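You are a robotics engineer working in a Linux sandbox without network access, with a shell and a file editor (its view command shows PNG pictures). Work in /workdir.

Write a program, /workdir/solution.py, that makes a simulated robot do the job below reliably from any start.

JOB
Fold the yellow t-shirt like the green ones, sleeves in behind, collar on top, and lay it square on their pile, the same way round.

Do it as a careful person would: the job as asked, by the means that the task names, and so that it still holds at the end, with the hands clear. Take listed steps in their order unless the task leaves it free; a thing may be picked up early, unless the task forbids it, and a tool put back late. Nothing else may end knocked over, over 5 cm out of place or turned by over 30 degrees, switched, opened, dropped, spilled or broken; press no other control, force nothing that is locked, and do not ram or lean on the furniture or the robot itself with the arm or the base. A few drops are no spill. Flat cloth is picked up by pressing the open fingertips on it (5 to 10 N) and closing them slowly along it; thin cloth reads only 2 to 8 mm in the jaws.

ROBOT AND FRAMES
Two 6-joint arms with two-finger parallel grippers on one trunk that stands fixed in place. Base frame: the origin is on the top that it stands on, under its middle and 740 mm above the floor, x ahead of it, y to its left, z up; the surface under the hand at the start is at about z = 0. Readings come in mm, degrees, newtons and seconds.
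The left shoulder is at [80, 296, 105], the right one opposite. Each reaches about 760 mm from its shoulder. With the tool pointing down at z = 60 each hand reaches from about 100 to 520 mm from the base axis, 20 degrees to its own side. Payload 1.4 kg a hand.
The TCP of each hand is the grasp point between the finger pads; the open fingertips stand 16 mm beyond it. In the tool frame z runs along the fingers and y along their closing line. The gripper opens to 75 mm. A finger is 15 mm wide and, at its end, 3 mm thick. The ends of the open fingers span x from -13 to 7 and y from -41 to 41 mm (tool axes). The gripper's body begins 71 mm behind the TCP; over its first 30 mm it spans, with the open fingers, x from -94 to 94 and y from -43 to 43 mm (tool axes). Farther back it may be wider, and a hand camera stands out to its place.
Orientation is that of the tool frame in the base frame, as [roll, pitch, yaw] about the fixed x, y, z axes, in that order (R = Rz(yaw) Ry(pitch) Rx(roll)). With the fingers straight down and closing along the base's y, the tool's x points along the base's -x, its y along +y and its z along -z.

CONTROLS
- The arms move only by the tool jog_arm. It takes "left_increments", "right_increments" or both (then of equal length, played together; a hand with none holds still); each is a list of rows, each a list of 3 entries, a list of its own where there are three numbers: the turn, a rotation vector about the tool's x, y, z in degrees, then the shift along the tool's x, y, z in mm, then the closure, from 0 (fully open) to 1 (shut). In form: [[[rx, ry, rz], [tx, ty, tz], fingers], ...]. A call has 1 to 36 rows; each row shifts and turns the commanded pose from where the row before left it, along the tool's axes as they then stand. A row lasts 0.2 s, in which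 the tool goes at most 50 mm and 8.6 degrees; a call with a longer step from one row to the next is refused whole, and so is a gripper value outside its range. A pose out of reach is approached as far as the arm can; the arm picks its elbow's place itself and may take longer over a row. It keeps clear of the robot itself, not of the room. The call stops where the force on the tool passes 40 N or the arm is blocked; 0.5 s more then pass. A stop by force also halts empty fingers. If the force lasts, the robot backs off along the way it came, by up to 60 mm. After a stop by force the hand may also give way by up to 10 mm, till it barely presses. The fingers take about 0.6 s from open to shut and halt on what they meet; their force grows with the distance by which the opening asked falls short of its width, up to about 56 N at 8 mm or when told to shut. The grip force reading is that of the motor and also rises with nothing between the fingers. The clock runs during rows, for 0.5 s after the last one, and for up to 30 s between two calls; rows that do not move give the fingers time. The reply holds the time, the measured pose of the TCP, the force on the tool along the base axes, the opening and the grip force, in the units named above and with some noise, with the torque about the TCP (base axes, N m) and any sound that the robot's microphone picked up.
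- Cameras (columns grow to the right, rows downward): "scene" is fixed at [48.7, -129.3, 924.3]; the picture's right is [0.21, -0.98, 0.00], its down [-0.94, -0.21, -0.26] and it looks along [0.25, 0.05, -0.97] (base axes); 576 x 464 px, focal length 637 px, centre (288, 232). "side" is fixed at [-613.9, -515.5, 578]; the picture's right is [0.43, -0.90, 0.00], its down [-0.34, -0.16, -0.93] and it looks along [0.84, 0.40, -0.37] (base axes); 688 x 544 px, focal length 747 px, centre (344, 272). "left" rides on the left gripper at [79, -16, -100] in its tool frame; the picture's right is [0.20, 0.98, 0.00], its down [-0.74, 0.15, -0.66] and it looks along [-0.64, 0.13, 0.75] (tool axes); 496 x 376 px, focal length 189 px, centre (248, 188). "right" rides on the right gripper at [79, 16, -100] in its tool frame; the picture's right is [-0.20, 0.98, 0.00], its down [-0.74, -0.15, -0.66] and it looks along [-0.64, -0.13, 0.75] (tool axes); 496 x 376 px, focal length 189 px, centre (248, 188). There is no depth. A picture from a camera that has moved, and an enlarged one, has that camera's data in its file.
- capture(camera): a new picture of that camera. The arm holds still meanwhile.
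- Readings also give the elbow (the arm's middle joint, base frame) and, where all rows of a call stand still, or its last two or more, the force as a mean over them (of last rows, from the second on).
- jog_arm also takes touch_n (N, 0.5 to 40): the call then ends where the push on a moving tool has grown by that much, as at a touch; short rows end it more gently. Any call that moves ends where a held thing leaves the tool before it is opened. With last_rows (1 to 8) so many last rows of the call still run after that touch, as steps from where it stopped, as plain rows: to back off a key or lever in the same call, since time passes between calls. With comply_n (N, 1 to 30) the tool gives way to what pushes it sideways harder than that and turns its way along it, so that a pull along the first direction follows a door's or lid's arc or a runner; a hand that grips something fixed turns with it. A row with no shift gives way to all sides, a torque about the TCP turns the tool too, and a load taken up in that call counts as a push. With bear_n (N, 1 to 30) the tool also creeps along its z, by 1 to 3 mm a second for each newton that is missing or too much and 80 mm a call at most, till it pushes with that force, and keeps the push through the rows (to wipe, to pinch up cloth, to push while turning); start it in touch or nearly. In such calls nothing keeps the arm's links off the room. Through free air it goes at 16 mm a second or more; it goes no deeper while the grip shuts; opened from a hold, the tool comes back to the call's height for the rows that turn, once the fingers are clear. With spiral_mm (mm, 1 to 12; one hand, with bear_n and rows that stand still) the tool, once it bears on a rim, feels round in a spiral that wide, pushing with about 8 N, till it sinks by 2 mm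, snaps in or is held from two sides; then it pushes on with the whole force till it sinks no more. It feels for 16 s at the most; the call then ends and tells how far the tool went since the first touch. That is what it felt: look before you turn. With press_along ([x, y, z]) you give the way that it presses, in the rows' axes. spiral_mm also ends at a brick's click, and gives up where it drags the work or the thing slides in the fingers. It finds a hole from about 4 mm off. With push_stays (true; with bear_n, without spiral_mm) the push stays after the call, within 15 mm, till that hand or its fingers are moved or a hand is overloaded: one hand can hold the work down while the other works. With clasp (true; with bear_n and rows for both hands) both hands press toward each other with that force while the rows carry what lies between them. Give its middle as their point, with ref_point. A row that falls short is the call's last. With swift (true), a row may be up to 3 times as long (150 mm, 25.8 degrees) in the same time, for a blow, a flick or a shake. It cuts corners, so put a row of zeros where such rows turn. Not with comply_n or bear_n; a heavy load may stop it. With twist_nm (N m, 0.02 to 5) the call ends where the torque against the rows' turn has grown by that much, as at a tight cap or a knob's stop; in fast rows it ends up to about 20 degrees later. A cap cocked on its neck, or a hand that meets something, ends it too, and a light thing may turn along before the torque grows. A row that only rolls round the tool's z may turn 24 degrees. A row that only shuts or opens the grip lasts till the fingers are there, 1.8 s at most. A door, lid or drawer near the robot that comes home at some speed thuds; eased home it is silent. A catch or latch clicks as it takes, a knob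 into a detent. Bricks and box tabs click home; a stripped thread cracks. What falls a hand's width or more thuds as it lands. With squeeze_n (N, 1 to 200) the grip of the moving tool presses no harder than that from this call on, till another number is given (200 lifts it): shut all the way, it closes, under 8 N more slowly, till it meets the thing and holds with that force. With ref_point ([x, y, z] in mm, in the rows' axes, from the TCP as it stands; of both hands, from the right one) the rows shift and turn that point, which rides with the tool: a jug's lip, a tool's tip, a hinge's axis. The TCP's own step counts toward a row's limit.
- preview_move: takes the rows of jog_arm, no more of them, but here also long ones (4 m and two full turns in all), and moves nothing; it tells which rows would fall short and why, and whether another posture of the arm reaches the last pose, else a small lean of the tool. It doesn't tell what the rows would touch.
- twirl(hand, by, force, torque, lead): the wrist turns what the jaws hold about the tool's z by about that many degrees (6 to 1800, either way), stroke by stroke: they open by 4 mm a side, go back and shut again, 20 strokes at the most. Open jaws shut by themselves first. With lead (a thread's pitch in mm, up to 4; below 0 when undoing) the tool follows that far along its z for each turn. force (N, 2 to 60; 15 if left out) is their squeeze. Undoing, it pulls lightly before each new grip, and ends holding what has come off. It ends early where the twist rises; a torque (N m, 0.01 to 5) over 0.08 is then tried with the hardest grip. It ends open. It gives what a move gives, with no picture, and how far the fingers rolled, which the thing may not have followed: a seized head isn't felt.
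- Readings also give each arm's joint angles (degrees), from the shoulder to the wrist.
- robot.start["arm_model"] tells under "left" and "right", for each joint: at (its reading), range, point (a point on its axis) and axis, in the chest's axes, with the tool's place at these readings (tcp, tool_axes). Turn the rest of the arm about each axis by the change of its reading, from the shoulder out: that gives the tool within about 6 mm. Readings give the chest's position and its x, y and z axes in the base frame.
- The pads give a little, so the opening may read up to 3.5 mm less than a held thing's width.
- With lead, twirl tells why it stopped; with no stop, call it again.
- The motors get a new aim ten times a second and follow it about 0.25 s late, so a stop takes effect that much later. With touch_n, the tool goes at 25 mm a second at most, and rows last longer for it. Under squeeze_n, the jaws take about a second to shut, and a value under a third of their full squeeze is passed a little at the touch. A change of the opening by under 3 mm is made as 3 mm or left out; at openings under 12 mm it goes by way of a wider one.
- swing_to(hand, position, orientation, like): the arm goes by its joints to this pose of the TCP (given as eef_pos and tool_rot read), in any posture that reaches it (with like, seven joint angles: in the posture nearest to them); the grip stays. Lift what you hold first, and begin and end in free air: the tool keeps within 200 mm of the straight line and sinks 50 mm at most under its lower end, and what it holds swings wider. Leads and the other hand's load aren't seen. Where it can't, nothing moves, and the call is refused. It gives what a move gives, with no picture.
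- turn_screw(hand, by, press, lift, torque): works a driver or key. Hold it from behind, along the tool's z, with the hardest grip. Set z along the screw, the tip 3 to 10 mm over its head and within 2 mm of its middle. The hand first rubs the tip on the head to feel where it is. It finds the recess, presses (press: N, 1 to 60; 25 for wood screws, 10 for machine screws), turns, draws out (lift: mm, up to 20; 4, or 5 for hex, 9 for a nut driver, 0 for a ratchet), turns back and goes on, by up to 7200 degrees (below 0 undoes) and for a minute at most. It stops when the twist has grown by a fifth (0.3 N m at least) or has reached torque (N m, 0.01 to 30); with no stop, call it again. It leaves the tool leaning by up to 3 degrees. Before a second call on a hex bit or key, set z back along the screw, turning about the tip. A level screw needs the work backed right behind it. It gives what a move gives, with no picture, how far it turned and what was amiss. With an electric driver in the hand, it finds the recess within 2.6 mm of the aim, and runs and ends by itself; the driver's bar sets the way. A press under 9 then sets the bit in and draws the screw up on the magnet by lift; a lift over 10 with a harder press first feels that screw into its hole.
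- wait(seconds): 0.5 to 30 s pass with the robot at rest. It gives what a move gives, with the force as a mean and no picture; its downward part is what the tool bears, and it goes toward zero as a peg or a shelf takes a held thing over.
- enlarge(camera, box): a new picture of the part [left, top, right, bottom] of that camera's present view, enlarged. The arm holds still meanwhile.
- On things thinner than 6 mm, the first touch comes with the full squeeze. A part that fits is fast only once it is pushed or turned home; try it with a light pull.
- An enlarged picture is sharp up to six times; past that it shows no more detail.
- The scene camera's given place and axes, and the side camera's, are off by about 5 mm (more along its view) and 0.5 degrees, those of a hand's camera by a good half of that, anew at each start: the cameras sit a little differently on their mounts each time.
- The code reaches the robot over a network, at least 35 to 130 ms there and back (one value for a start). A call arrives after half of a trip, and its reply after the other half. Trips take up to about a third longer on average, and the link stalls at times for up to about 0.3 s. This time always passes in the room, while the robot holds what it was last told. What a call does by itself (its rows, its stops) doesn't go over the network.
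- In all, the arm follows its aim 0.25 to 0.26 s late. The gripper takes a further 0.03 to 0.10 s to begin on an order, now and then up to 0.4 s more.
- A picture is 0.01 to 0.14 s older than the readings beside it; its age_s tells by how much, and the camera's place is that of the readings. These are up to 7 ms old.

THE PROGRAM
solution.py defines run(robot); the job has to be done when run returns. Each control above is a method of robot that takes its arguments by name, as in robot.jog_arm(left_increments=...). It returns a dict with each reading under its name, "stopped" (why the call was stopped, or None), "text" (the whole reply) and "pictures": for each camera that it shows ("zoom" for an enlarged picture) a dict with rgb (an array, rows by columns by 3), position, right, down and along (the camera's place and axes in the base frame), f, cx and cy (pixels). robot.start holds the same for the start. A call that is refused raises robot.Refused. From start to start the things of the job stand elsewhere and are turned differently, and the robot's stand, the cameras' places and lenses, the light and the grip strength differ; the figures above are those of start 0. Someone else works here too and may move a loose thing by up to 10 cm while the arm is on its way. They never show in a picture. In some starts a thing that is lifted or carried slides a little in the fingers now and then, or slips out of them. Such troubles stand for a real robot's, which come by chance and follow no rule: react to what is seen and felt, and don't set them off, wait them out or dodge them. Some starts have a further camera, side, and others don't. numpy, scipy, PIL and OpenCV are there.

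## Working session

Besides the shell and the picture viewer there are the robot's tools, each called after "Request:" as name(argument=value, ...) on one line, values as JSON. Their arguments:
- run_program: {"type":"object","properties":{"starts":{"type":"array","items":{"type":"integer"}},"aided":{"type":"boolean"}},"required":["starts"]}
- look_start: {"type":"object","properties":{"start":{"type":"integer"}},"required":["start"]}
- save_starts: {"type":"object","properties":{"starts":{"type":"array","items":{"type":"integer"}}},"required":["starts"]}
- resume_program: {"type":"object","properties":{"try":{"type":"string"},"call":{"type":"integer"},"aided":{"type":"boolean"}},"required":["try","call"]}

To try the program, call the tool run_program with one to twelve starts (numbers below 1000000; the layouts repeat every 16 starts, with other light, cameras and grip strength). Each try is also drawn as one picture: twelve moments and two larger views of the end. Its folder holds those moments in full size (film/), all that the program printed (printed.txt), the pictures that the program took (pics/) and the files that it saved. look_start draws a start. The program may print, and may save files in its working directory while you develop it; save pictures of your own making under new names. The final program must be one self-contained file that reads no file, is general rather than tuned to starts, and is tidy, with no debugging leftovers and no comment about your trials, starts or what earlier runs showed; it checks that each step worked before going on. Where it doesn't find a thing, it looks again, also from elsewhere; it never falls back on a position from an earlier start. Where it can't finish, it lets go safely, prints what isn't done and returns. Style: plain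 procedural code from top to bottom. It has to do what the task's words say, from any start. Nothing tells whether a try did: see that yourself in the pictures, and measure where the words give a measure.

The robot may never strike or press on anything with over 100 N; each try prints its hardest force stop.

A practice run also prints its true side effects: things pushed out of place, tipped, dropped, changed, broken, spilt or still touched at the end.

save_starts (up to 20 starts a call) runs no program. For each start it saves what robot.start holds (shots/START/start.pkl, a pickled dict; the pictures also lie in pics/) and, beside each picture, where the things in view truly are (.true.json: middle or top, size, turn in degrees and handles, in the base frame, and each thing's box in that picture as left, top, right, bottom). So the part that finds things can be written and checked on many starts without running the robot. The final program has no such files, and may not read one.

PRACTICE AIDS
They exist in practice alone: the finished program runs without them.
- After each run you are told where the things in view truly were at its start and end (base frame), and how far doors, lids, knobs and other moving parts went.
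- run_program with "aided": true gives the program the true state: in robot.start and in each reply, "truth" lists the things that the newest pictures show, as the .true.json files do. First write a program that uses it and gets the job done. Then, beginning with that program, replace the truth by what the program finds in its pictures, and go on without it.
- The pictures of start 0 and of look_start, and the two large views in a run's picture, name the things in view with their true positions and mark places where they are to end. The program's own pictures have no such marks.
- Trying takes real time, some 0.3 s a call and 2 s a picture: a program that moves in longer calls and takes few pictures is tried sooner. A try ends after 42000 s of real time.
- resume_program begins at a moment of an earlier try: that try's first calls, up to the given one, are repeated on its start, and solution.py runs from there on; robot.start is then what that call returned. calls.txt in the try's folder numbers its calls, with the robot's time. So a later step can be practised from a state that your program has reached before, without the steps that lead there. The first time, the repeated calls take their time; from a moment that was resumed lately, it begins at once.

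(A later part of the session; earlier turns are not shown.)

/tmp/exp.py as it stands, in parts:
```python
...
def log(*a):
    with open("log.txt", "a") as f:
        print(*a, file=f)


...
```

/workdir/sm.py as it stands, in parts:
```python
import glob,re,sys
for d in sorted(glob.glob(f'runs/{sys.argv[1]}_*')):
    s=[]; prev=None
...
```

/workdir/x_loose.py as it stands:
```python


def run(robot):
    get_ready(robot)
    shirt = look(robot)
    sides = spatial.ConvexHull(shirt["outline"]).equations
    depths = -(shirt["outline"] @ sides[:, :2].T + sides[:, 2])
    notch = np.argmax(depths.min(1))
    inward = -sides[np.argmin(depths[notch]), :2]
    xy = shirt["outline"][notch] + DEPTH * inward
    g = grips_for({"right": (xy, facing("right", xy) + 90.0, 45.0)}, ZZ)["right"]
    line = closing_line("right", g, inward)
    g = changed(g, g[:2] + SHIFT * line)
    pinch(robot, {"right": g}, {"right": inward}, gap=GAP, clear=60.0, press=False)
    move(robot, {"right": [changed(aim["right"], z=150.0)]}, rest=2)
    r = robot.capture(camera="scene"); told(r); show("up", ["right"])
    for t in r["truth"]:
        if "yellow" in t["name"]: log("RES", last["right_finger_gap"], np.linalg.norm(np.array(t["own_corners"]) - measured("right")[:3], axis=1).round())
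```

Request:
run_program(starts=[113,126,109,125,105,83,112,127], aided=true)

```text
start 113: the program ran to its end; ended at 11 s after 7 calls; force stops 0; side effects: fair tee is still touched; picture: runs/042_start113/film.png
truly, at the start (base frame, mm): yellow stamped t-shirt middle [228.0, -173.0, 30.0], its own corners (two of the hem, then the upper outer ends) [[195.0, -189.0, 2.0], [161.0, -141.0, 2.0], [174.0, -181.0, 23.0], [252.0, -148.0, 2.0]], the middle of its top edge [207.0, -104.0, 2.0], 21% lying open; folded green t-shirt middle [397.0, -492.0, 31.0], turned -24.0 degrees; folded green t-shirt middle [397.0, -480.0, 10.0], turned -27.0 degrees
truly, at the end (base frame, mm): yellow stamped t-shirt middle [229.0, -174.0, 50.0], its own corners (two of the hem, then the upper outer ends) [[195.0, -190.0, 2.0], [162.0, -136.0, 3.0], [181.0, -173.0, 129.0], [254.0, -147.0, 1.0]], the middle of its top edge [203.0, -100.0, 5.0], 19% lying open; folded green t-shirt middle [397.0, -480.0, 10.0], turned -27.0 degrees; folded green t-shirt middle [397.0, -492.0, 31.0], turned -24.0 degrees

start 126: the program ran to its end; ended at 11 s after 7 calls; force stops 0; side effects: fair tee is still touched; picture: runs/042_start126/film.png
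truly, at the start (base frame, mm): yellow stamped t-shirt middle [228.0, -173.0, 30.0], its own corners (two of the hem, then the upper outer ends) [[195.0, -189.0, 2.0], [161.0, -141.0, 2.0], [174.0, -181.0, 23.0], [252.0, -148.0, 2.0]], the middle of its top edge [207.0, -104.0, 2.0], 21% lying open; folded green t-shirt middle [449.0, -374.0, 31.0], turned -75.0 degrees; folded green t-shirt middle [453.0, -366.0, 10.0], turned -77.0 degrees
truly, at the end (base frame, mm): yellow stamped t-shirt middle [230.0, -171.0, 36.0], its own corners (two of the hem, then the upper outer ends) [[195.0, -189.0, 2.0], [163.0, -135.0, 3.0], [174.0, -170.0, 130.0], [254.0, -147.0, 1.0]], the middle of its top edge [206.0, -97.0, 2.0], 20% lying open; folded green t-shirt middle [449.0, -374.0, 31.0], turned -75.0 degrees; folded green t-shirt middle [453.0, -366.0, 10.0], turned -77.0 degrees

start 109: the program ran to its end; ended at 11 s after 7 calls; force stops 0; side effects: none; picture: runs/042_start109/film.png
truly, at the start (base frame, mm): yellow stamped t-shirt middle [228.0, -173.0, 30.0], its own corners (two of the hem, then the upper outer ends) [[195.0, -189.0, 2.0], [161.0, -141.0, 2.0], [174.0, -181.0, 23.0], [252.0, -148.0, 2.0]], the middle of its top edge [207.0, -104.0, 2.0], 21% lying open; folded green t-shirt middle [450.0, -528.0, 31.0], turned -41.0 degrees; folded green t-shirt middle [453.0, -515.0, 10.0], turned -43.0 degrees
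truly, at the end (base frame, mm): yellow stamped t-shirt middle [229.0, -169.0, 27.0], its own corners (two of the hem, then the upper outer ends) [[196.0, -189.0, 2.0], [162.0, -138.0, 2.0], [173.0, -179.0, 16.0], [253.0, -148.0, 1.0]], the middle of its top edge [207.0, -97.0, 2.0], 21% lying open

start 125: the program ran to its end; ended at 11 s after 7 calls; force stops 0; side effects: none; picture: runs/042_start125/film.png
truly, at the start (base frame, mm): yellow stamped t-shirt middle [228.0, -173.0, 30.0], its own corners (two of the hem, then the upper outer ends) [[195.0, -189.0, 2.0], [161.0, -141.0, 2.0], [174.0, -181.0, 23.0], [252.0, -148.0, 2.0]], the middle of its top edge [207.0, -104.0, 2.0], 21% lying open; folded green t-shirt middle [450.0, -528.0, 31.0], turned -41.0 degrees; folded green t-shirt middle [453.0, -515.0, 10.0], turned -43.0 degrees
truly, at the end (base frame, mm): yellow stamped t-shirt middle [229.0, -169.0, 27.0], its own corners (two of the hem, then the upper outer ends) [[196.0, -189.0, 2.0], [162.0, -138.0, 2.0], [175.0, -180.0, 16.0], [253.0, -148.0, 1.0]], the middle of its top edge [207.0, -98.0, 2.0], 21% lying open

start 105: the program ran to its end; ended at 11 s after 7 calls; force stops 0; side effects: fair tee is still touched; picture: runs/042_start105/film.png
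truly, at the start (base frame, mm): yellow stamped t-shirt middle [228.0, -173.0, 30.0], its own corners (two of the hem, then the upper outer ends) [[195.0, -189.0, 2.0], [161.0, -141.0, 2.0], [174.0, -181.0, 23.0], [252.0, -148.0, 2.0]], the middle of its top edge [207.0, -104.0, 2.0], 21% lying open; folded green t-shirt middle [524.0, -372.0, 31.0], turned -68.0 degrees; folded green t-shirt middle [528.0, -362.0, 10.0], turned -71.0 degrees
truly, at the end (base frame, mm): yellow stamped t-shirt middle [229.0, -172.0, 35.0], its own corners (two of the hem, then the upper outer ends) [[195.0, -189.0, 2.0], [162.0, -137.0, 3.0], [163.0, -176.0, 126.0], [253.0, -148.0, 1.0]], the middle of its top edge [207.0, -97.0, 2.0], 20% lying open; folded green t-shirt middle [524.0, -372.0, 31.0], turned -68.0 degrees; folded green t-shirt middle [528.0, -362.0, 10.0], turned -71.0 degrees

start 83: the program ran to its end; ended at 10 s after 7 calls; force stops 0; side effects: fair tee is still touched; picture: runs/042_start83/film.png
truly, at the start (base frame, mm): yellow stamped t-shirt middle [228.0, -173.0, 30.0], its own corners (two of the hem, then the upper outer ends) [[195.0, -189.0, 2.0], [161.0, -141.0, 2.0], [174.0, -181.0, 23.0], [252.0, -148.0, 2.0]], the middle of its top edge [207.0, -104.0, 2.0], 21% lying open; folded green t-shirt middle [450.0, -426.0, 31.0], turned -71.0 degrees; folded green t-shirt middle [453.0, -417.0, 10.0], turned -73.0 degrees
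truly, at the end (base frame, mm): yellow stamped t-shirt middle [230.0, -171.0, 36.0], its own corners (two of the hem, then the upper outer ends) [[195.0, -189.0, 2.0], [162.0, -135.0, 4.0], [176.0, -169.0, 129.0], [254.0, -148.0, 1.0]], the middle of its top edge [205.0, -97.0, 4.0], 20% lying open; folded green t-shirt middle [450.0, -426.0, 31.0], turned -71.0 degrees; folded green t-shirt middle [453.0, -417.0, 10.0], turned -73.0 degrees

start 112: the program ran to its end; ended at 11 s after 7 calls; force stops 0; side effects: fair tee is still touched; picture: runs/042_start112/film.png
truly, at the start (base frame, mm): yellow stamped t-shirt middle [228.0, -173.0, 30.0], its own corners (two of the hem, then the upper outer ends) [[195.0, -189.0, 2.0], [161.0, -141.0, 2.0], [174.0, -181.0, 23.0], [252.0, -148.0, 2.0]], the middle of its top edge [207.0, -104.0, 2.0], 21% lying open; folded green t-shirt middle [449.0, -400.0, 31.0], turned -61.0 degrees; folded green t-shirt middle [455.0, -392.0, 10.0], turned -63.0 degrees
truly, at the end (base frame, mm): yellow stamped t-shirt middle [231.0, -173.0, 38.0], its own corners (two of the hem, then the upper outer ends) [[195.0, -189.0, 2.0], [163.0, -135.0, 3.0], [178.0, -173.0, 128.0], [254.0, -147.0, 1.0]], the middle of its top edge [206.0, -98.0, 3.0], 19% lying open; folded green t-shirt middle [449.0, -400.0, 31.0], turned -61.0 degrees; folded green t-shirt middle [455.0, -392.0, 10.0], turned -63.0 degrees

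start 127: the program ran to its end; ended at 10 s after 7 calls; force stops 0; side effects: fair tee is still touched; picture: runs/042_start127/film.png
truly, at the start (base frame, mm): yellow stamped t-shirt middle [228.0, -173.0, 30.0], its own corners (two of the hem, then the upper outer ends) [[195.0, -189.0, 2.0], [161.0, -141.0, 2.0], [174.0, -181.0, 23.0], [252.0, -148.0, 2.0]], the middle of its top edge [207.0, -104.0, 2.0], 21% lying open; folded green t-shirt middle [479.0, -364.0, 31.0], turned -40.0 degrees; folded green t-shirt middle [482.0, -350.0, 10.0], turned -42.0 degrees
truly, at the end (base frame, mm): yellow stamped t-shirt middle [230.0, -171.0, 36.0], its own corners (two of the hem, then the upper outer ends) [[195.0, -189.0, 2.0], [162.0, -135.0, 4.0], [180.0, -172.0, 135.0], [253.0, -147.0, 1.0]], the middle of its top edge [205.0, -97.0, 3.0], 20% lying open; folded green t-shirt middle [479.0, -364.0, 31.0], turned -40.0 degrees; folded green t-shirt middle [482.0, -350.0, 10.0], turned -42.0 degrees
```

```bash
cd /workdir; for d in runs/042*; do echo $d $(grep -e RES -e pinch $d/log.txt); done
```

```text
runs/042_start105 pinch 8.6 r [170,-177,21,-10,1,1] e[-3,2,6] gap 1.8 RES 1.8 [143. 145. 19. 165.]
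runs/042_start109 pinch 8.8 r [171,-173,21,-9,1,0] e[0,4,6] gap 0.0 RES 0.0 [146. 149. 129. 168.]
runs/042_start112 pinch 8.6 r [171,-175,20,-9,1,0] e[-1,4,5] gap 3.6 RES 3.6 [144. 147. 17. 167.]
runs/042_start113 pinch 8.9 r [171,-179,20,-10,1,1] e[-2,3,5] gap 2.7 RES 2.7 [144. 148. 18. 167.]
runs/042_start125 pinch 8.7 r [171,-174,20,-9,1,1] e[0,4,5] gap 0.0 RES 0.0 [146. 148. 129. 168.]
runs/042_start126 pinch 8.7 r [171,-173,20,-9,1,0] e[-2,4,5] gap 3.3 RES 3.3 [145. 146. 15. 168.]
runs/042_start127 pinch 8.5 r [172,-173,21,-9,1,1] e[-1,4,6] gap 3.0 RES 3.0 [143. 145. 10. 165.]
runs/042_start83 pinch 8.5 r [171,-176,20,-10,1,1] e[-3,3,5] gap 2.7 RES 2.7 [145. 147. 17. 167.]
```

```bash
cd /workdir; (cat parts/*.py x_loose.py; echo 'DEPTH, ZZ, SHIFT, GAP = 15.0, 17.0, 13.0, 62.0') > solution.py
```

```text
(no output)
```

Request:
run_program(starts=[113,109,125,105,112,127,120,97], aided=true)

```text
start 113: the program ran to its end; ended at 11 s after 7 calls; force stops 0; side effects: fair tee is still touched; picture: runs/043_start113/film.png
truly, at the start (base frame, mm): yellow stamped t-shirt middle [228.0, -173.0, 30.0], its own corners (two of the hem, then the upper outer ends) [[195.0, -189.0, 2.0], [161.0, -141.0, 2.0], [174.0, -181.0, 23.0], [252.0, -148.0, 2.0]], the middle of its top edge [207.0, -104.0, 2.0], 21% lying open; folded green t-shirt middle [397.0, -492.0, 31.0], turned -24.0 degrees; folded green t-shirt middle [397.0, -480.0, 10.0], turned -27.0 degrees
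truly, at the end (base frame, mm): yellow stamped t-shirt middle [231.0, -173.0, 56.0], its own corners (two of the hem, then the upper outer ends) [[196.0, -191.0, 2.0], [162.0, -137.0, 5.0], [181.0, -178.0, 141.0], [254.0, -147.0, 1.0]], the middle of its top edge [195.0, -105.0, 10.0], 18% lying open; folded green t-shirt middle [397.0, -480.0, 10.0], turned -27.0 degrees; folded green t-shirt middle [397.0, -492.0, 31.0], turned -24.0 degrees

start 109: the program ran to its end; ended at 11 s after 7 calls; force stops 0; side effects: fair tee is still touched; picture: runs/043_start109/film.png
truly, at the start (base frame, mm): yellow stamped t-shirt middle [228.0, -173.0, 30.0], its own corners (two of the hem, then the upper outer ends) [[195.0, -189.0, 2.0], [161.0, -141.0, 2.0], [174.0, -181.0, 23.0], [252.0, -148.0, 2.0]], the middle of its top edge [207.0, -104.0, 2.0], 21% lying open; folded green t-shirt middle [450.0, -528.0, 31.0], turned -41.0 degrees; folded green t-shirt middle [453.0, -515.0, 10.0], turned -43.0 degrees
truly, at the end (base frame, mm): yellow stamped t-shirt middle [225.0, -171.0, 51.0], its own corners (two of the hem, then the upper outer ends) [[195.0, -189.0, 2.0], [162.0, -133.0, 2.0], [174.0, -166.0, 131.0], [253.0, -147.0, 1.0]], the middle of its top edge [200.0, -100.0, 5.0], 19% lying open

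start 125: the program ran to its end; ended at 11 s after 7 calls; force stops 0; side effects: none; picture: runs/043_start125/film.png
truly, at the start (base frame, mm): yellow stamped t-shirt middle [228.0, -173.0, 30.0], its own corners (two of the hem, then the upper outer ends) [[195.0, -189.0, 2.0], [161.0, -141.0, 2.0], [174.0, -181.0, 23.0], [252.0, -148.0, 2.0]], the middle of its top edge [207.0, -104.0, 2.0], 21% lying open; folded green t-shirt middle [450.0, -528.0, 31.0], turned -41.0 degrees; folded green t-shirt middle [453.0, -515.0, 10.0], turned -43.0 degrees
truly, at the end (base frame, mm): yellow stamped t-shirt middle [229.0, -168.0, 26.0], its own corners (two of the hem, then the upper outer ends) [[196.0, -189.0, 2.0], [162.0, -136.0, 2.0], [170.0, -175.0, 14.0], [253.0, -148.0, 1.0]], the middle of its top edge [207.0, -96.0, 2.0], 21% lying open

start 105: the program ran to its end; ended at 11 s after 7 calls; force stops 0; side effects: fair tee is still touched; picture: runs/043_start105/film.png
truly, at the start (base frame, mm): yellow stamped t-shirt middle [228.0, -173.0, 30.0], its own corners (two of the hem, then the upper outer ends) [[195.0, -189.0, 2.0], [161.0, -141.0, 2.0], [174.0, -181.0, 23.0], [252.0, -148.0, 2.0]], the middle of its top edge [207.0, -104.0, 2.0], 21% lying open; folded green t-shirt middle [524.0, -372.0, 31.0], turned -68.0 degrees; folded green t-shirt middle [528.0, -362.0, 10.0], turned -71.0 degrees
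truly, at the end (base frame, mm): yellow stamped t-shirt middle [229.0, -171.0, 35.0], its own corners (two of the hem, then the upper outer ends) [[195.0, -189.0, 2.0], [162.0, -134.0, 4.0], [175.0, -168.0, 127.0], [253.0, -148.0, 1.0]], the middle of its top edge [205.0, -96.0, 4.0], 20% lying open; folded green t-shirt middle [524.0, -372.0, 31.0], turned -68.0 degrees; folded green t-shirt middle [528.0, -362.0, 10.0], turned -71.0 degrees

start 112: the program ran to its end; ended at 11 s after 7 calls; force stops 0; side effects: fair tee is still touched; picture: runs/043_start112/film.png
truly, at the start (base frame, mm): yellow stamped t-shirt middle [228.0, -173.0, 30.0], its own corners (two of the hem, then the upper outer ends) [[195.0, -189.0, 2.0], [161.0, -141.0, 2.0], [174.0, -181.0, 23.0], [252.0, -148.0, 2.0]], the middle of its top edge [207.0, -104.0, 2.0], 21% lying open; folded green t-shirt middle [449.0, -400.0, 31.0], turned -61.0 degrees; folded green t-shirt middle [455.0, -392.0, 10.0], turned -63.0 degrees
truly, at the end (base frame, mm): yellow stamped t-shirt middle [228.0, -172.0, 54.0], its own corners (two of the hem, then the upper outer ends) [[195.0, -190.0, 2.0], [161.0, -135.0, 2.0], [175.0, -180.0, 135.0], [253.0, -147.0, 1.0]], the middle of its top edge [201.0, -100.0, 4.0], 19% lying open; folded green t-shirt middle [449.0, -400.0, 31.0], turned -61.0 degrees; folded green t-shirt middle [455.0, -392.0, 10.0], turned -63.0 degrees

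start 127: the program ran to its end; ended at 11 s after 7 calls; force stops 0; side effects: fair tee is still touched; picture: runs/043_start127/film.png
truly, at the start (base frame, mm): yellow stamped t-shirt middle [228.0, -173.0, 30.0], its own corners (two of the hem, then the upper outer ends) [[195.0, -189.0, 2.0], [161.0, -141.0, 2.0], [174.0, -181.0, 23.0], [252.0, -148.0, 2.0]], the middle of its top edge [207.0, -104.0, 2.0], 21% lying open; folded green t-shirt middle [479.0, -364.0, 31.0], turned -40.0 degrees; folded green t-shirt middle [482.0, -350.0, 10.0], turned -42.0 degrees
truly, at the end (base frame, mm): yellow stamped t-shirt middle [225.0, -170.0, 55.0], its own corners (two of the hem, then the upper outer ends) [[195.0, -189.0, 2.0], [162.0, -132.0, 6.0], [175.0, -178.0, 135.0], [253.0, -147.0, 1.0]], the middle of its top edge [201.0, -97.0, 4.0], 18% lying open; folded green t-shirt middle [479.0, -364.0, 31.0], turned -40.0 degrees; folded green t-shirt middle [482.0, -350.0, 10.0], turned -42.0 degrees

start 120: the program ran to its end; ended at 11 s after 7 calls; force stops 0; side effects: fair tee is still touched; picture: runs/043_start120/film.png
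truly, at the start (base frame, mm): yellow stamped t-shirt middle [228.0, -173.0, 30.0], its own corners (two of the hem, then the upper outer ends) [[195.0, -189.0, 2.0], [161.0, -141.0, 2.0], [174.0, -181.0, 23.0], [252.0, -148.0, 2.0]], the middle of its top edge [207.0, -104.0, 2.0], 21% lying open; folded green t-shirt middle [475.0, -325.0, 31.0], turned -52.0 degrees; folded green t-shirt middle [485.0, -320.0, 10.0], turned -54.0 degrees
truly, at the end (base frame, mm): yellow stamped t-shirt middle [233.0, -176.0, 55.0], its own corners (two of the hem, then the upper outer ends) [[195.0, -190.0, 2.0], [162.0, -139.0, 5.0], [189.0, -187.0, 134.0], [255.0, -148.0, 1.0]], the middle of its top edge [202.0, -105.0, 5.0], 18% lying open; folded green t-shirt middle [475.0, -325.0, 31.0], turned -52.0 degrees; folded green t-shirt middle [485.0, -320.0, 10.0], turned -54.0 degrees

start 97: the program ran to its end; ended at 11 s after 7 calls; force stops 0; side effects: fair tee is still touched; picture: runs/043_start97/film.png
truly, at the start (base frame, mm): yellow stamped t-shirt middle [228.0, -173.0, 30.0], its own corners (two of the hem, then the upper outer ends) [[195.0, -189.0, 2.0], [161.0, -141.0, 2.0], [174.0, -181.0, 23.0], [252.0, -148.0, 2.0]], the middle of its top edge [207.0, -104.0, 2.0], 21% lying open; folded green t-shirt middle [397.0, -492.0, 31.0], turned -24.0 degrees; folded green t-shirt middle [397.0, -480.0, 10.0], turned -27.0 degrees
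truly, at the end (base frame, mm): yellow stamped t-shirt middle [224.0, -171.0, 57.0], its own corners (two of the hem, then the upper outer ends) [[195.0, -189.0, 2.0], [161.0, -136.0, 3.0], [178.0, -178.0, 138.0], [253.0, -148.0, 1.0]], the middle of its top edge [199.0, -100.0, 4.0], 18% lying open; folded green t-shirt middle [397.0, -480.0, 10.0], turned -27.0 degrees; folded green t-shirt middle [397.0, -492.0, 31.0], turned -24.0 degrees
```

```bash
cd /workdir; for d in runs/043*; do echo $d $(grep -e RES -e pinch $d/log.txt); done
```

```text
runs/043_start105 pinch 9.2 r [175,-179,22,-10,1,0] e[-2,3,7] gap 2.9 RES 2.9 [142. 146. 18. 164.]
runs/043_start109 pinch 9.4 r [174,-175,21,-9,1,0] e[-1,4,6] gap 2.2 RES 2.2 [145. 151. 19. 167.]
runs/043_start112 pinch 8.7 r [174,-179,20,-10,1,0] e[-2,3,5] gap 3.7 RES 3.6 [143. 149. 9. 166.]
runs/043_start113 pinch 8.7 r [175,-182,20,-10,1,0] e[-1,2,5] gap 3.7 RES 3.6 [143. 146. 7. 166.]
runs/043_start120 pinch 9.1 r [172,-182,20,-10,1,1] e[-3,2,5] gap 3.4 RES 3.4 [144. 146. 17. 167.]
runs/043_start125 pinch 8.7 r [173,-176,20,-9,1,1] e[-1,3,5] gap 1.4 RES 0.0 [145. 149. 131. 168.]
runs/043_start127 pinch 9.1 r [175,-177,21,-10,1,1] e[-1,3,6] gap 3.5 RES 3.4 [143. 145. 8. 164.]
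runs/043_start97 pinch 9.3 r [172,-182,22,-10,1,0] e[-2,1,7] gap 4.4 RES 4.2 [145. 150. 9. 168.]
```

```bash
cd /workdir; python - <<'E'
import glob,re
for d in sorted(glob.glob('runs/03[689]_*')):
    L=[l.rstrip() for l in open(d+'/log.txt') if 'truth' not in l and 'green' not in l[:10]]
    for i,l in enumerate(L):
        if l.startswith('HALF'):
            j=max(k for k in range(i) if L[k].startswith('STRIP'))
            ed=[x.split()[1][0]+x.split()[2] for x in L[j:i] if x.startswith('  edge')]
            gp=[x.split()[-1] for x in L[j:i] if x.startswith('  pinch')]
            n=[int(float(v)) for v in re.findall(r'-?\d+\.?\d*',l.split('[(np')[0])][2:]
            print(d[5:],n[:4],'cl',n[4:6],'cr',n[6:8],'hl',[n[8]-n[4],n[9]-n[5]],'hr',[n[10]-n[6],n[11]-n[7]],' '.join(ed),gp,[x for x in L[i:] if x.startswith('BOX')][0].split(']')[1:3])
E
```

```text
Traceback (most recent call last):
  File "<stdin>", line 10, in <module>
IndexError: list index out of range
```

```bash
cd /workdir; python - <<'E'
import glob,re
for d in sorted(glob.glob('runs/03[89]_*')):
    L=[l.rstrip() for l in open(d+'/log.txt') if 'truth' not in l and 'green' not in l[:10]]
    for i,l in enumerate(L):
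        if l.startswith('HALF'):
            j=max(k for k in range(i) if L[k].startswith('STRIP'))
            ed=[x.split()[1][0]+x.split()[2] for x in L[j:i] if x.startswith('  edge')]
            gp=[x.split()[-1] for x in L[j:i] if x.startswith('  pinch')]
            n=[int(float(v)) for v in re.findall(r'-?\d+\.?\d*',l.split('[(np')[0])][1:]
            if len(n)<12: print(d,l); continue
            print(d[5:],n[:4],'cl',n[4:6],'cr',n[6:8],'hl',[n[8]-n[4],n[9]-n[5]],'hr',[n[10]-n[6],n[11]-n[7]],' '.join(ed),gp,[x for x in L[i:] if x.startswith('BOX')][0].split(']')[1:3])
E
```

```text
038_start102 [330, 6, -297, 3] cl [393, -77] cr [406, 82] hl [-6, 30] hr [-22, -34] l3.5 r-3.5 r9.5 ['3.5', '3.1'] [' 43 [228. 198.', ' 0.97 7']
038_start105 [338, -2, -310, -2] cl [406, -79] cr [414, 79] hl [0, 18] hr [-13, -25] l20.5 l5.5 r5.5 ['3.2', '2.9'] [' 45 [227. 204.', ' 0.96 10']
038_start108 [328, -16, -297, -14] cl [394, -92] cr [387, 86] hl [-6, 29] hr [-23, -35] l4.5 r-6.5 r2.5 ['2.2', '2.8'] [' 56 [229. 221.', ' 0.93 10']
038_start97 [322, 3, -294, 10] cl [400, -87] cr [408, 73] hl [-10, 30] hr [-14, -26] l9.5 r2.5 ['5.0', '2.8'] [' 38 [227. 192.', ' 0.97 10']
038_start99 [336, -9, -310, -5] cl [395, -87] cr [408, 78] hl [-7, 31] hr [-16, -25] l-0.5 r-0.5 ['3.5', '2.7'] [' 45 [222. 192.', ' 0.99 11']
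039_start112 [335, -3, -305, -5] cl [400, -82] cr [401, 85] hl [-13, 36] hr [-14, -26] l6.5 l6.5 r-0.5 ['2.2', '3.4', '2.6'] [' 47 [219. 192.', ' 0.99 10']
039_start113 [343, -7, -294, -10] cl [383, -74] cr [395, 78] hl [-6, 31] hr [-14, -27] l5.5 r1.5 ['2.6', '2.7'] [' 34 [220. 238.', ' 0.95 11']
039_start113 [335, -8, -299, -8] cl [392, -85] cr [396, 84] hl [-8, 32] hr [-15, -29] l2.5 r7.5 ['3.6', '3.1'] [' 41 [222. 200.', ' 0.97 12']
039_start114 [341, -13, -286, -8] cl [390, -79] cr [392, 68] hl [-6, 24] hr [-25, -35] l15.5 l11.5 r-7.5 r8.5 ['3.1', '3.3'] [' 47 [209. 187.', ' 0.97 11']
039_start117 [329, -9, -299, -25] cl [407, -62] cr [389, 95] hl [-18, 42] hr [-14, -25] l-4.5 l5.5 l-2.5 l6.5 r4.5 ['1.9', '2.6', '2.6'] [' 55 [213. 184.', ' 0.97 14']
039_start119 [325, -2, -302, -9] cl [406, -64] cr [402, 79] hl [-8, 30] hr [-16, -25] l7.5 r4.5 ['2.5', '2.9'] [' 54 [213. 184.', ' 0.98 11']
039_start120 [325, -17, -308, -11] cl [407, -87] cr [415, 75] hl [-6, 28] hr [-30, -44] l4.5 r-16.5 r1.5 ['3.1', '2.7'] [' 43 [217. 202.', ' 0.97 11']
039_start120 [339, -15, -287, -12] cl [386, -94] cr [382, 88] hl [-13, 35] hr [-30, -41] l-3.5 l9.5 r-14.5 r9.5 ['3.7', '3.4'] [' 47 [222. 220.', ' 0.96 13']
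039_start122 [326, -5, -293, -7] cl [396, -79] cr [403, 83] hl [-14, 33] hr [-15, -25] l-3.5 l2.5 r-0.5 ['3.2', '2.6'] [' 44 [220. 193.', ' 0.98 9']
039_start125 [310, -16, -280, -11] cl [389, -75] cr [411, 66] hl [-3, 26] hr [-17, -25] l13.5 l10.5 r5.5 ['3.5', '2.8'] [' 42 [212. 227.', ' 0.93 14']
039_start126 [341, -7, -292, -10] cl [379, -83] cr [384, 88] hl [-24, 44] hr [-16, -26] l-5.5 l4.5 l-11.5 l16.5 l11.5 r6.5 ['2.3', '3.6', '3.3'] [' 45 [226. 200.', ' 0.97 8']
039_start127 [347, -14, -297, -16] cl [384, -77] cr [386, 80] hl [-8, 31] hr [-17, -24] l1.5 r3.5 ['3.0', '2.4'] [' 39 [216. 190.', ' 0.98 11']
039_start127 [339, -8, -292, -10] cl [382, -79] cr [398, 83] hl [-10, 31] hr [-16, -23] l6.5 r2.5 ['2.6', '2.4'] [' 50 [217. 203.', ' 0.97 15']
```

```bash
cd /workdir; python - <<'E'
import glob,re
for d in sorted(glob.glob('runs/03[0-9]_*')):
    try: L=[l.rstrip() for l in open(d+'/log.txt') if 'truth' not in l and 'green' not in l[:10]]
    except: continue
    for i,l in enumerate(L):
        if l.startswith('  flat') and i+2<len(L):
            acc=L[i+2].startswith('STRIP')
            nxt=[x for x in L[i+2:] if x.startswith(('BOX','BAD','LOOK'))][:1]
            print(d[5:],l[7:],'ACC' if acc else '---', nxt[0].split(']',1)[1] if acc and nxt and nxt[0].startswith('BOX') else '')
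E
```

```text
030_start48 141 325 436 6.0 [216. 427.] 47 ACC  47 [215. 190.] 0.99 13
030_start49 139 322 434 9.0 [212. 432.] 46 ACC  41 [215. 179.] 0.98 12
030_start55 136 321 424 10.0 [218. 434.] 48 ACC  52 [205. 178.] 0.99 9
030_start58 138 320 430 8.0 [215. 431.] 46 ACC  45 [212. 197.] 0.96 9
030_start59 140 320 434 10.0 [212. 435.] 43 ACC  36 [210. 187.] 0.97 12
036_start80 137 320 426 3.0 [217. 429.] 44 ACC  39 [210. 185.] 1.0 7
036_start81 132 319 417 12.0 [207. 424.] 47 ACC  42 [208. 194.] 0.99 9
036_start83 131 315 411 41.0 [202. 432.] 52 --- 
036_start83 117 317 369 36.0 [266. 424.] 33 --- 
036_start83 137 316 430 4.0 [217. 431.] 43 ACC  41 [423. 171.] 0.98 11
036_start83 133 316 429 3.0 [207. 438.] 45 ACC  48 [207. 210.] 0.94 12
036_start86 135 319 426 5.0 [211. 428.] 45 ACC  40 [209. 183.] 0.99 11
036_start91 134 320 422 9.0 [211. 433.] 47 ACC  45 [208. 168.] 1.0 11
036_start95 139 315 427 13.0 [225. 434.] 46 ACC  47 [209. 195.] 0.97 11
038_start102 139 322 425 11.0 [225. 435.] 44 ACC  43 [228. 198.] 0.97 7
038_start105 137 322 434 13.0 [212. 440.] 48 ACC  45 [227. 204.] 0.96 10
038_start108 133 316 416 3.0 [209. 423.] 46 ACC  56 [229. 221.] 0.93 10
038_start108 134 318 415 7.0 [209. 445.] 52 ACC 
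038_start109 125 390 343 42.0 [218. 417.] 44 --- 
038_start109 123 295 420 12.0 [222. 419.] 44 ACC 
038_start97 137 320 425 18.0 [220. 433.] 47 ACC  38 [227. 192.] 0.97 10
038_start99 134 323 413 8.0 [211. 429.] 45 ACC  45 [222. 192.] 0.99 11
039_start112 134 316 417 6.0 [204. 429.] 48 ACC  47 [219. 192.] 0.99 10
039_start113 122 304 412 17.0 [214. 438.] 39 ACC  34 [220. 238.] 0.95 11
039_start113 130 312 414 8.0 [212. 429.] 45 ACC  41 [222. 200.] 0.97 12
039_start114 133 316 412 8.0 [214. 445.] 47 ACC  47 [209. 187.] 0.97 11
039_start117 136 319 425 9.0 [212. 427.] 48 ACC  55 [213. 184.] 0.97 14
039_start119 136 321 420 11.0 [212. 426.] 48 ACC  54 [213. 184.] 0.98 11
039_start120 138 323 426 12.0 [213. 426.] 46 ACC  43 [217. 202.] 0.97 11
039_start120 134 318 423 19.0 [223. 433.] 48 ACC  47 [222. 220.] 0.96 13
039_start122 135 318 429 6.0 [211. 432.] 47 ACC  44 [220. 193.] 0.98 9
039_start125 116 300 390 26.0 [209. 431.] 56 --- 
039_start125 122 288 419 12.0 [204. 429.] 46 ACC  42 [212. 227.] 0.93 14
039_start126 134 317 414 4.0 [191. 430.] 42 ACC  45 [226. 200.] 0.97 8
039_start127 130 314 416 12.0 [224. 435.] 42 ACC  39 [216. 190.] 0.98 11
039_start127 135 315 423 9.0 [228. 435.] 49 ACC  50 [217. 203.] 0.97 15
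```

```bash
cd /workdir; cat > tr.py <<'E'
# tr.py BATCHGLOB: on-pile measure against truth
import glob,re,json,sys,numpy as np
np.set_printoptions(suppress=True,linewidth=200)
for d in sorted(glob.glob(f'runs/{sys.argv[1]}_*')):
    L=open(d+'/log.txt').read().split('\n'); g=None; tr=None; seen=set(); x=None
    for i,l in enumerate(L):
        if l.startswith('   green'):
            c=json.loads(l[9:].split(']')[0]+']')
            if c[2]>20: g=(np.array(c[:2]),float(l.split(']')[1].split()[0]))
        if l.startswith('   truth'): tr=(i,json.loads(l.split()[1]))
        if l.startswith('PILE'): x=np.array([float(v) for v in l.split('[')[1].split(']')[0].split()])
        if l.startswith('FINAL') and tr and i-tr[0]<6 and tr[0] not in seen:
            seen.add(tr[0]); a=np.radians(g[1]); F=np.array([[np.cos(a),np.sin(a)],[-np.sin(a),np.cos(a)]])
            C=(np.array(tr[1][4])[:,:2]-g[0])@F.T; N=(np.array(tr[1][1])[:2]-g[0])@F.T
            C=C[np.argsort(C[:,0])]; cr=C[:2][np.argsort(C[:2,1])]; co=C[2:][np.argsort(C[2:,1])]
            print(d[5:].replace('start',''),l[6:].split('green')[0],'| crease',cr.round().astype(int).tolist(),'collar',co.round().astype(int).tolist(),'neck',N.round(),'top',tr[1][3],'pile err',((x[:2]-g[0])@F.T).round(),round(x[2]-g[1]))
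E
python tr.py '03[5689]'
```

```text
036_80 [14.  4.] 11 [216. 195.] | crease [[-103, -105], [-99, 73]] collar [[96, -101], [89, 80]] neck [ 99. -20.] top 82 pile err [ -3. -22.] -11
036_81 [14. -4.] 0 [211. 191.] | crease [[-93, -107], [-95, 56]] collar [[101, -64], [85, 74]] neck [ 81. -20.] top 106 pile err [ -9. -21.] 6
036_81 [14. -4.] -4 [217. 183.] | crease [[-90, -99], [-96, 59]] collar [[101, -66], [84, 76]] neck [ 86. -13.] top 102 pile err [93. 60.] 4
036_86 [-75.   3.] -24 [140. 178.] | crease [[-238, -64], [-136, 70]] collar [[-77, -126], [-25, -6]] neck [-56. -59.] top 114 pile err [-44. -39.] 9
036_91 [-7. -1.] 4 [210. 175.] | crease [[-108, -92], [-113, 73]] collar [[86, -70], [81, 92]] neck [88.  7.] top 80 pile err [ 1. -0.] 2
036_91 [-7.  0.] 1 [211. 174.] | crease [[-109, -93], [-113, 72]] collar [[88, -70], [80, 93]] neck [90.  6.] top 82 pile err [75. 43.] -2
038_102 [-18. -25.] 1 [211. 191.]  | crease [[-114, -126], [-111, 70]] collar [[101, -100], [50, 65]] neck [ 79. -33.] top 83 pile err [-8. -9.] 3
038_102 [-15. -10.] -3 [213. 193.]  | crease [[-120, -99], [-101, 96]] collar [[99, -87], [76, 62]] neck [ 89. -23.] top 87 pile err [-8. -9.] 3
038_102 [-14. -10.] -3 [214. 196.]  | crease [[-119, -100], [-103, 94]] collar [[101, -86], [79, 58]] neck [ 90. -22.] top 88 pile err [93. 65.] 4
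038_105 [ 5. -5.] -8 [217. 205.]  | crease [[-112, -94], [-81, 92]] collar [[53, -119], [118, 66]] neck [118.  -3.] top 80 pile err [10.  3.] -5
038_97 [ 10. -16.] -5 [220. 200.]  | crease [[-99, -106], [-76, 87]] collar [[129, -54], [112, 67]] neck [118.  -4.] top 87 pile err [ 1. -4.] 2
038_97 [ 10. -16.] -5 [224. 205.]  | crease [[-103, -92], [-77, 98]] collar [[110, -63], [109, 85]] neck [119.  14.] top 82 pile err [115.  80.] 2
038_99 [ 2. 11.] 1 [219. 203.]  | crease [[-114, -100], [-90, 87]] collar [[105, -79], [97, 93]] neck [102.  -2.] top 79 pile err [  4. -13.] -6
039_112 [-5.  2.] 0 [222. 195.]  | crease [[-120, -93], [-110, 95]] collar [[97, -76], [89, 92]] neck [100.   2.] top 78 pile err [ 8. -3.] -2
039_113 [ -0. -15.] 1 [215. 204.]  | crease [[-96, -122], [-100, 85]] collar [[77, -105], [98, 68]] neck [ 92. -21.] top 82 pile err [-0. -2.] 2
039_113 [  3. -12.] 2 [215. 205.]  | crease [[-91, -121], [-95, 87]] collar [[77, -105], [99, 82]] neck [ 96. -16.] top 81 pile err [-0. -2.] 2
039_113 [ 5. -9.] 2 [214. 211.]  | crease [[-87, -113], [-93, 92]] collar [[77, -105], [100, 89]] neck [ 98. -10.] top 87 pile err [-0. -2.] 2
039_114 [ 11. -14.] -4 [207. 193.]  | crease [[-98, -108], [-84, 70]] collar [[69, -125], [111, 59]] neck [98. -1.] top 82 pile err [  9. -12.] -3
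039_114 [12. -7.] -4 [208. 205.]  | crease [[-96, -104], [-85, 74]] collar [[70, -125], [102, 77]] neck [94. 25.] top 87 pile err [  9. -12.] -3
039_114 [10. -7.] -4 [207. 203.]  | crease [[-99, -103], [-93, 65]] collar [[68, -126], [89, 84]] neck [92. 25.] top 87 pile err [  9. -12.] -3
039_117 [ -5. -10.] 3 [213. 199.]  | crease [[-97, -113], [-118, 74]] collar [[78, -100], [95, 60]] neck [89. 11.] top 83 pile err [-1. -1.] -1
039_119 [ 1. -7.] -2 [214. 196.]  | crease [[-93, -99], [-92, 89]] collar [[77, -96], [97, 78]] neck [99. 12.] top 82 pile err [-2.  1.] 1
039_119 [ 1. -7.] -2 [217. 186.]  | crease [[-92, -102], [-91, 83]] collar [[113, -65], [95, 73]] neck [100.  11.] top 81 pile err [67. 56.] 1
039_120 [-15.  -3.] 3 [202. 191.]  | crease [[-107, -118], [-108, 73]] collar [[80, -106], [89, 74]] neck [76.  0.] top 93 pile err [ -6. -23.] -6
039_122 [-3.  1.] 2 [212. 192.]  | crease [[-90, -108], [-112, 88]] collar [[71, -82], [95, 85]] neck [69. 25.] top 92 pile err [-1. -2.] 1
039_122 [-3.  0.] 2 [215. 185.]  | crease [[-94, -109], [-110, 86]] collar [[71, -82], [92, 74]] neck [70. 21.] top 93 pile err [48. 40.] 3
039_126 [-11. -10.] 4 [217. 222.]  | crease [[-107, -131], [-94, 72]] collar [[102, -80], [83, 77]] neck [91.  2.] top 86 pile err [ 5. -3.] 1
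039_127 [-23.   7.] -14 [204. 195.]  | crease [[-139, -67], [-92, 111]] collar [[39, -84], [88, 69]] neck [43.  8.] top 99 pile err [-2.  7.] -3
039_127 [-5. -6.] -1 [214. 200.]  | crease [[-96, -107], [-103, 90]] collar [[91, -68], [99, 71]] neck [ 81. -22.] top 95 pile err [-2.  4.] -1
```

```bash
cd /workdir; cat > tr2.py <<'E'
import glob,re,json,sys,numpy as np
np.set_printoptions(suppress=True,linewidth=200)
R=[]
for d in sorted(glob.glob(f'runs/{sys.argv[1]}_*')):
    L=open(d+'/log.txt').read().split('\n'); g=None; tr=None; X=[]; hung=False
    for i,l in enumerate(L):
        if l.startswith('   green'):
            c=json.loads(l[9:].split(']')[0]+']')
            if c[2]>20: g=(np.array(c[:2]),float(l.split(']')[1].split()[0]))
        if l.startswith('   truth'): tr=(i,json.loads(l.split()[1]))
        if l.startswith('PILE'): X.append((np.array([float(v) for v in l.split('[')[1].split(']')[0].split()]),g))
        if l.startswith('  hung'): hung=True
        if l.startswith('  laid'): laid=[np.array(json.loads(t)[:3]) for t in l.split() if t.startswith('[')]
        if l.startswith('FINAL') and hung and i-tr[0]<6:
            hung=False; g0=X[-1][1]; a=np.radians(g0[1]); F=np.array([[np.cos(a),np.sin(a)],[-np.sin(a),np.cos(a)]])
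            C=(np.array(tr[1][4])[:,:2]-g0[0])@F.T; N=(np.array(tr[1][1])[:2]-g0[0])@F.T
            C=C[np.argsort(C[:,0])]
            e1,e2=[np.append((x[0][:2]-g0[0])@F.T,x[0][2]-g0[1]) for x in X[-2:]]
            print(d[5:].replace('start',''),'fit',e1.round(),'corr',e2.round(),'crease',C[:2].mean(0).round(),'collar',C[2:].mean(0).round(),'neck',N.round(),'hands',[((h[:2]-g0[0])@F.T).round() for h in laid],[h[2] for h in laid],'moved',((g[0]-g0[0])@F.T).round(),g[1]-g0[1],'lreach',round(np.linalg.norm(laid[0][:2]-[60,300])))
            R.append([*e1,*e2,*C[:2].mean(0),*C[2:].mean(0)])
R=np.array(R); R=R[np.abs(R[:,6]+100)<30]; print(len(R),R.mean(0).round(),R.std(0).round()); print(np.corrcoef(R.T).round(1)[:6,6:])
E
python tr2.py '03[689]'
```

```text
036_80 fit [16.  9. -2.] corr [ 7. -3. -2.] crease [-90. -12.] collar [100.  23.] neck [108.  15.] hands [array([79., 47.]), array([ 72., -65.])] [np.int64(83), np.int64(83)] moved [ 7. 19.] 9.0 lreach 758
036_81 fit [-21. -33.   3.] corr [-1. -8.  2.] crease [-86.  -6.] collar [102.  11.] neck [ 89. -13.] hands [array([39., 60.]), array([ 60., -46.])] [np.int64(69), np.int64(79)] moved [ 9. 13.] -4.0 lreach 675
036_91 fit [ 20. -11.   3.] corr [3. 2. 4.] crease [-108.   -9.] collar [86. 15.] neck [90. 11.] hands [array([74., 62.]), array([ 70., -49.])] [np.int64(55), np.int64(59)] moved [2. 2.] 1.0 lreach 689
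038_102 fit [ 8. -3.  2.] corr [-9. -8.  3.] crease [-113.  -27.] collar [ 75. -17.] neck [ 79. -32.] hands [array([40., 48.]), array([ 53., -81.])] [np.int64(68), np.int64(82)] moved [-0.  1.] 0.0 lreach 656
038_105 fit [19. -6. -4.] corr [11.  5. -4.] crease [-96.  -1.] collar [ 87. -23.] neck [119.   1.] hands [array([65., 54.]), array([ 45., -66.])] [np.int64(95), np.int64(76)] moved [1. 2.] 1.0 lreach 782
038_97 fit [ 10. -23.   2.] corr [ 1. -3.  2.] crease [-87.  -9.] collar [121.   7.] neck [119.  -4.] hands [array([62., 61.]), array([ 63., -64.])] [np.int64(71), np.int64(74)] moved [1. 1.] 0.0 lreach 639
038_99 fit [ 33. -17.  -0.] corr [ 6.  1. -1.] crease [-100.   -2.] collar [101.  29.] neck [103.  20.] hands [array([48., 61.]), array([ 53., -69.])] [np.int64(93), np.int64(76)] moved [ 1. 13.] 5.0 lreach 774
039_112 fit [-0. -8. -2.] corr [ 9. -2. -2.] crease [-115.    2.] collar [94.  9.] neck [101.   2.] hands [array([64., 62.]), array([ 57., -76.])] [np.int64(90), np.int64(65)] moved [0. 1.] 0.0 lreach 742
039_113 fit [  8. -24.   1.] corr [-0. -2.  2.] crease [-98. -19.] collar [ 88. -18.] neck [ 92. -21.] hands [array([52., 57.]), array([ 63., -78.])] [np.int64(73), np.int64(74)] moved [0. 0.] 0.0 lreach 646
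039_114 fit [ 20. -18.  -2.] corr [ 9. -6. -2.] crease [-91. -15.] collar [ 91. -26.] neck [98.  6.] hands [array([57., 37.]), array([ 57., -67.])] [np.int64(90), np.int64(90)] moved [0. 6.] 1.0 lreach 764
039_117 fit [  8. -17.   0.] corr [-1. -1. -1.] crease [-107.  -19.] collar [ 86. -20.] neck [89. 11.] hands [array([63., 45.]), array([ 44., -70.])] [np.int64(90), np.int64(88)] moved [0. 0.] 0.0 lreach 725
039_119 fit [-5.  5.  1.] corr [-2.  1.  1.] crease [-93.  -5.] collar [87. -9.] neck [99. 12.] hands [array([75., 60.]), array([ 38., -62.])] [np.int64(68), np.int64(73)] moved [0. 0.] 0.0 lreach 640
039_120 fit [-10.  -4.  -3.] corr [ -4. -16.  -3.] crease [-105.  -22.] collar [87. -5.] neck [77. 11.] hands [array([47., 26.]), array([ 46., -91.])] [np.int64(101), np.int64(79)] moved [1. 7.] 3.0 lreach 722
039_122 fit [-14. -16.   1.] corr [-1. -2.  1.] crease [-101.  -10.] collar [83.  2.] neck [69. 25.] hands [array([51., 69.]), array([ 38., -46.])] [np.int64(62), np.int64(76)] moved [0. 0.] 0.0 lreach 661
039_126 fit [ 26. -17.   2.] corr [ 5. -3.  1.] crease [-101.  -29.] collar [92. -1.] neck [91.  2.] hands [array([49., 51.]), array([ 49., -79.])] [np.int64(105), np.int64(80)] moved [0. 0.] 0.0 lreach 744
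039_127 fit [-6. -3. -1.] corr [-2.  8. -2.] crease [-115.   20.] collar [64. -6.] neck [43.  9.] hands [array([47., 48.]), array([ 21., -47.])] [np.int64(67), np.int64(80)] moved [1. 1.] 1.0 lreach 726
039_127 fit [31. -5. -2.] corr [-2.  4. -1.] crease [-99.  -8.] collar [95.  2.] neck [ 81. -22.] hands [array([48., 60.]), array([ 45., -21.])] [np.int64(69), np.int64(87)] moved [0. 0.] 0.0 lreach 712
17 [   8.  -11.    0.    2.   -2.   -0. -100.  -10.   91.   -2.] [15. 11.  2.  5.  6.  2.  9. 12. 12. 16.]
[[ 0.1 -0.2  0.2  0.1]
 [-0.3  0.2 -0.4  0. ]
 [ 0.1 -0.3  0.1  0.2]
 [ 0.3  0.2  0.3  0.2]
 [-0.2  0.6 -0.2  0.1]
 [ 0.1 -0.3  0.1  0.2]]
```

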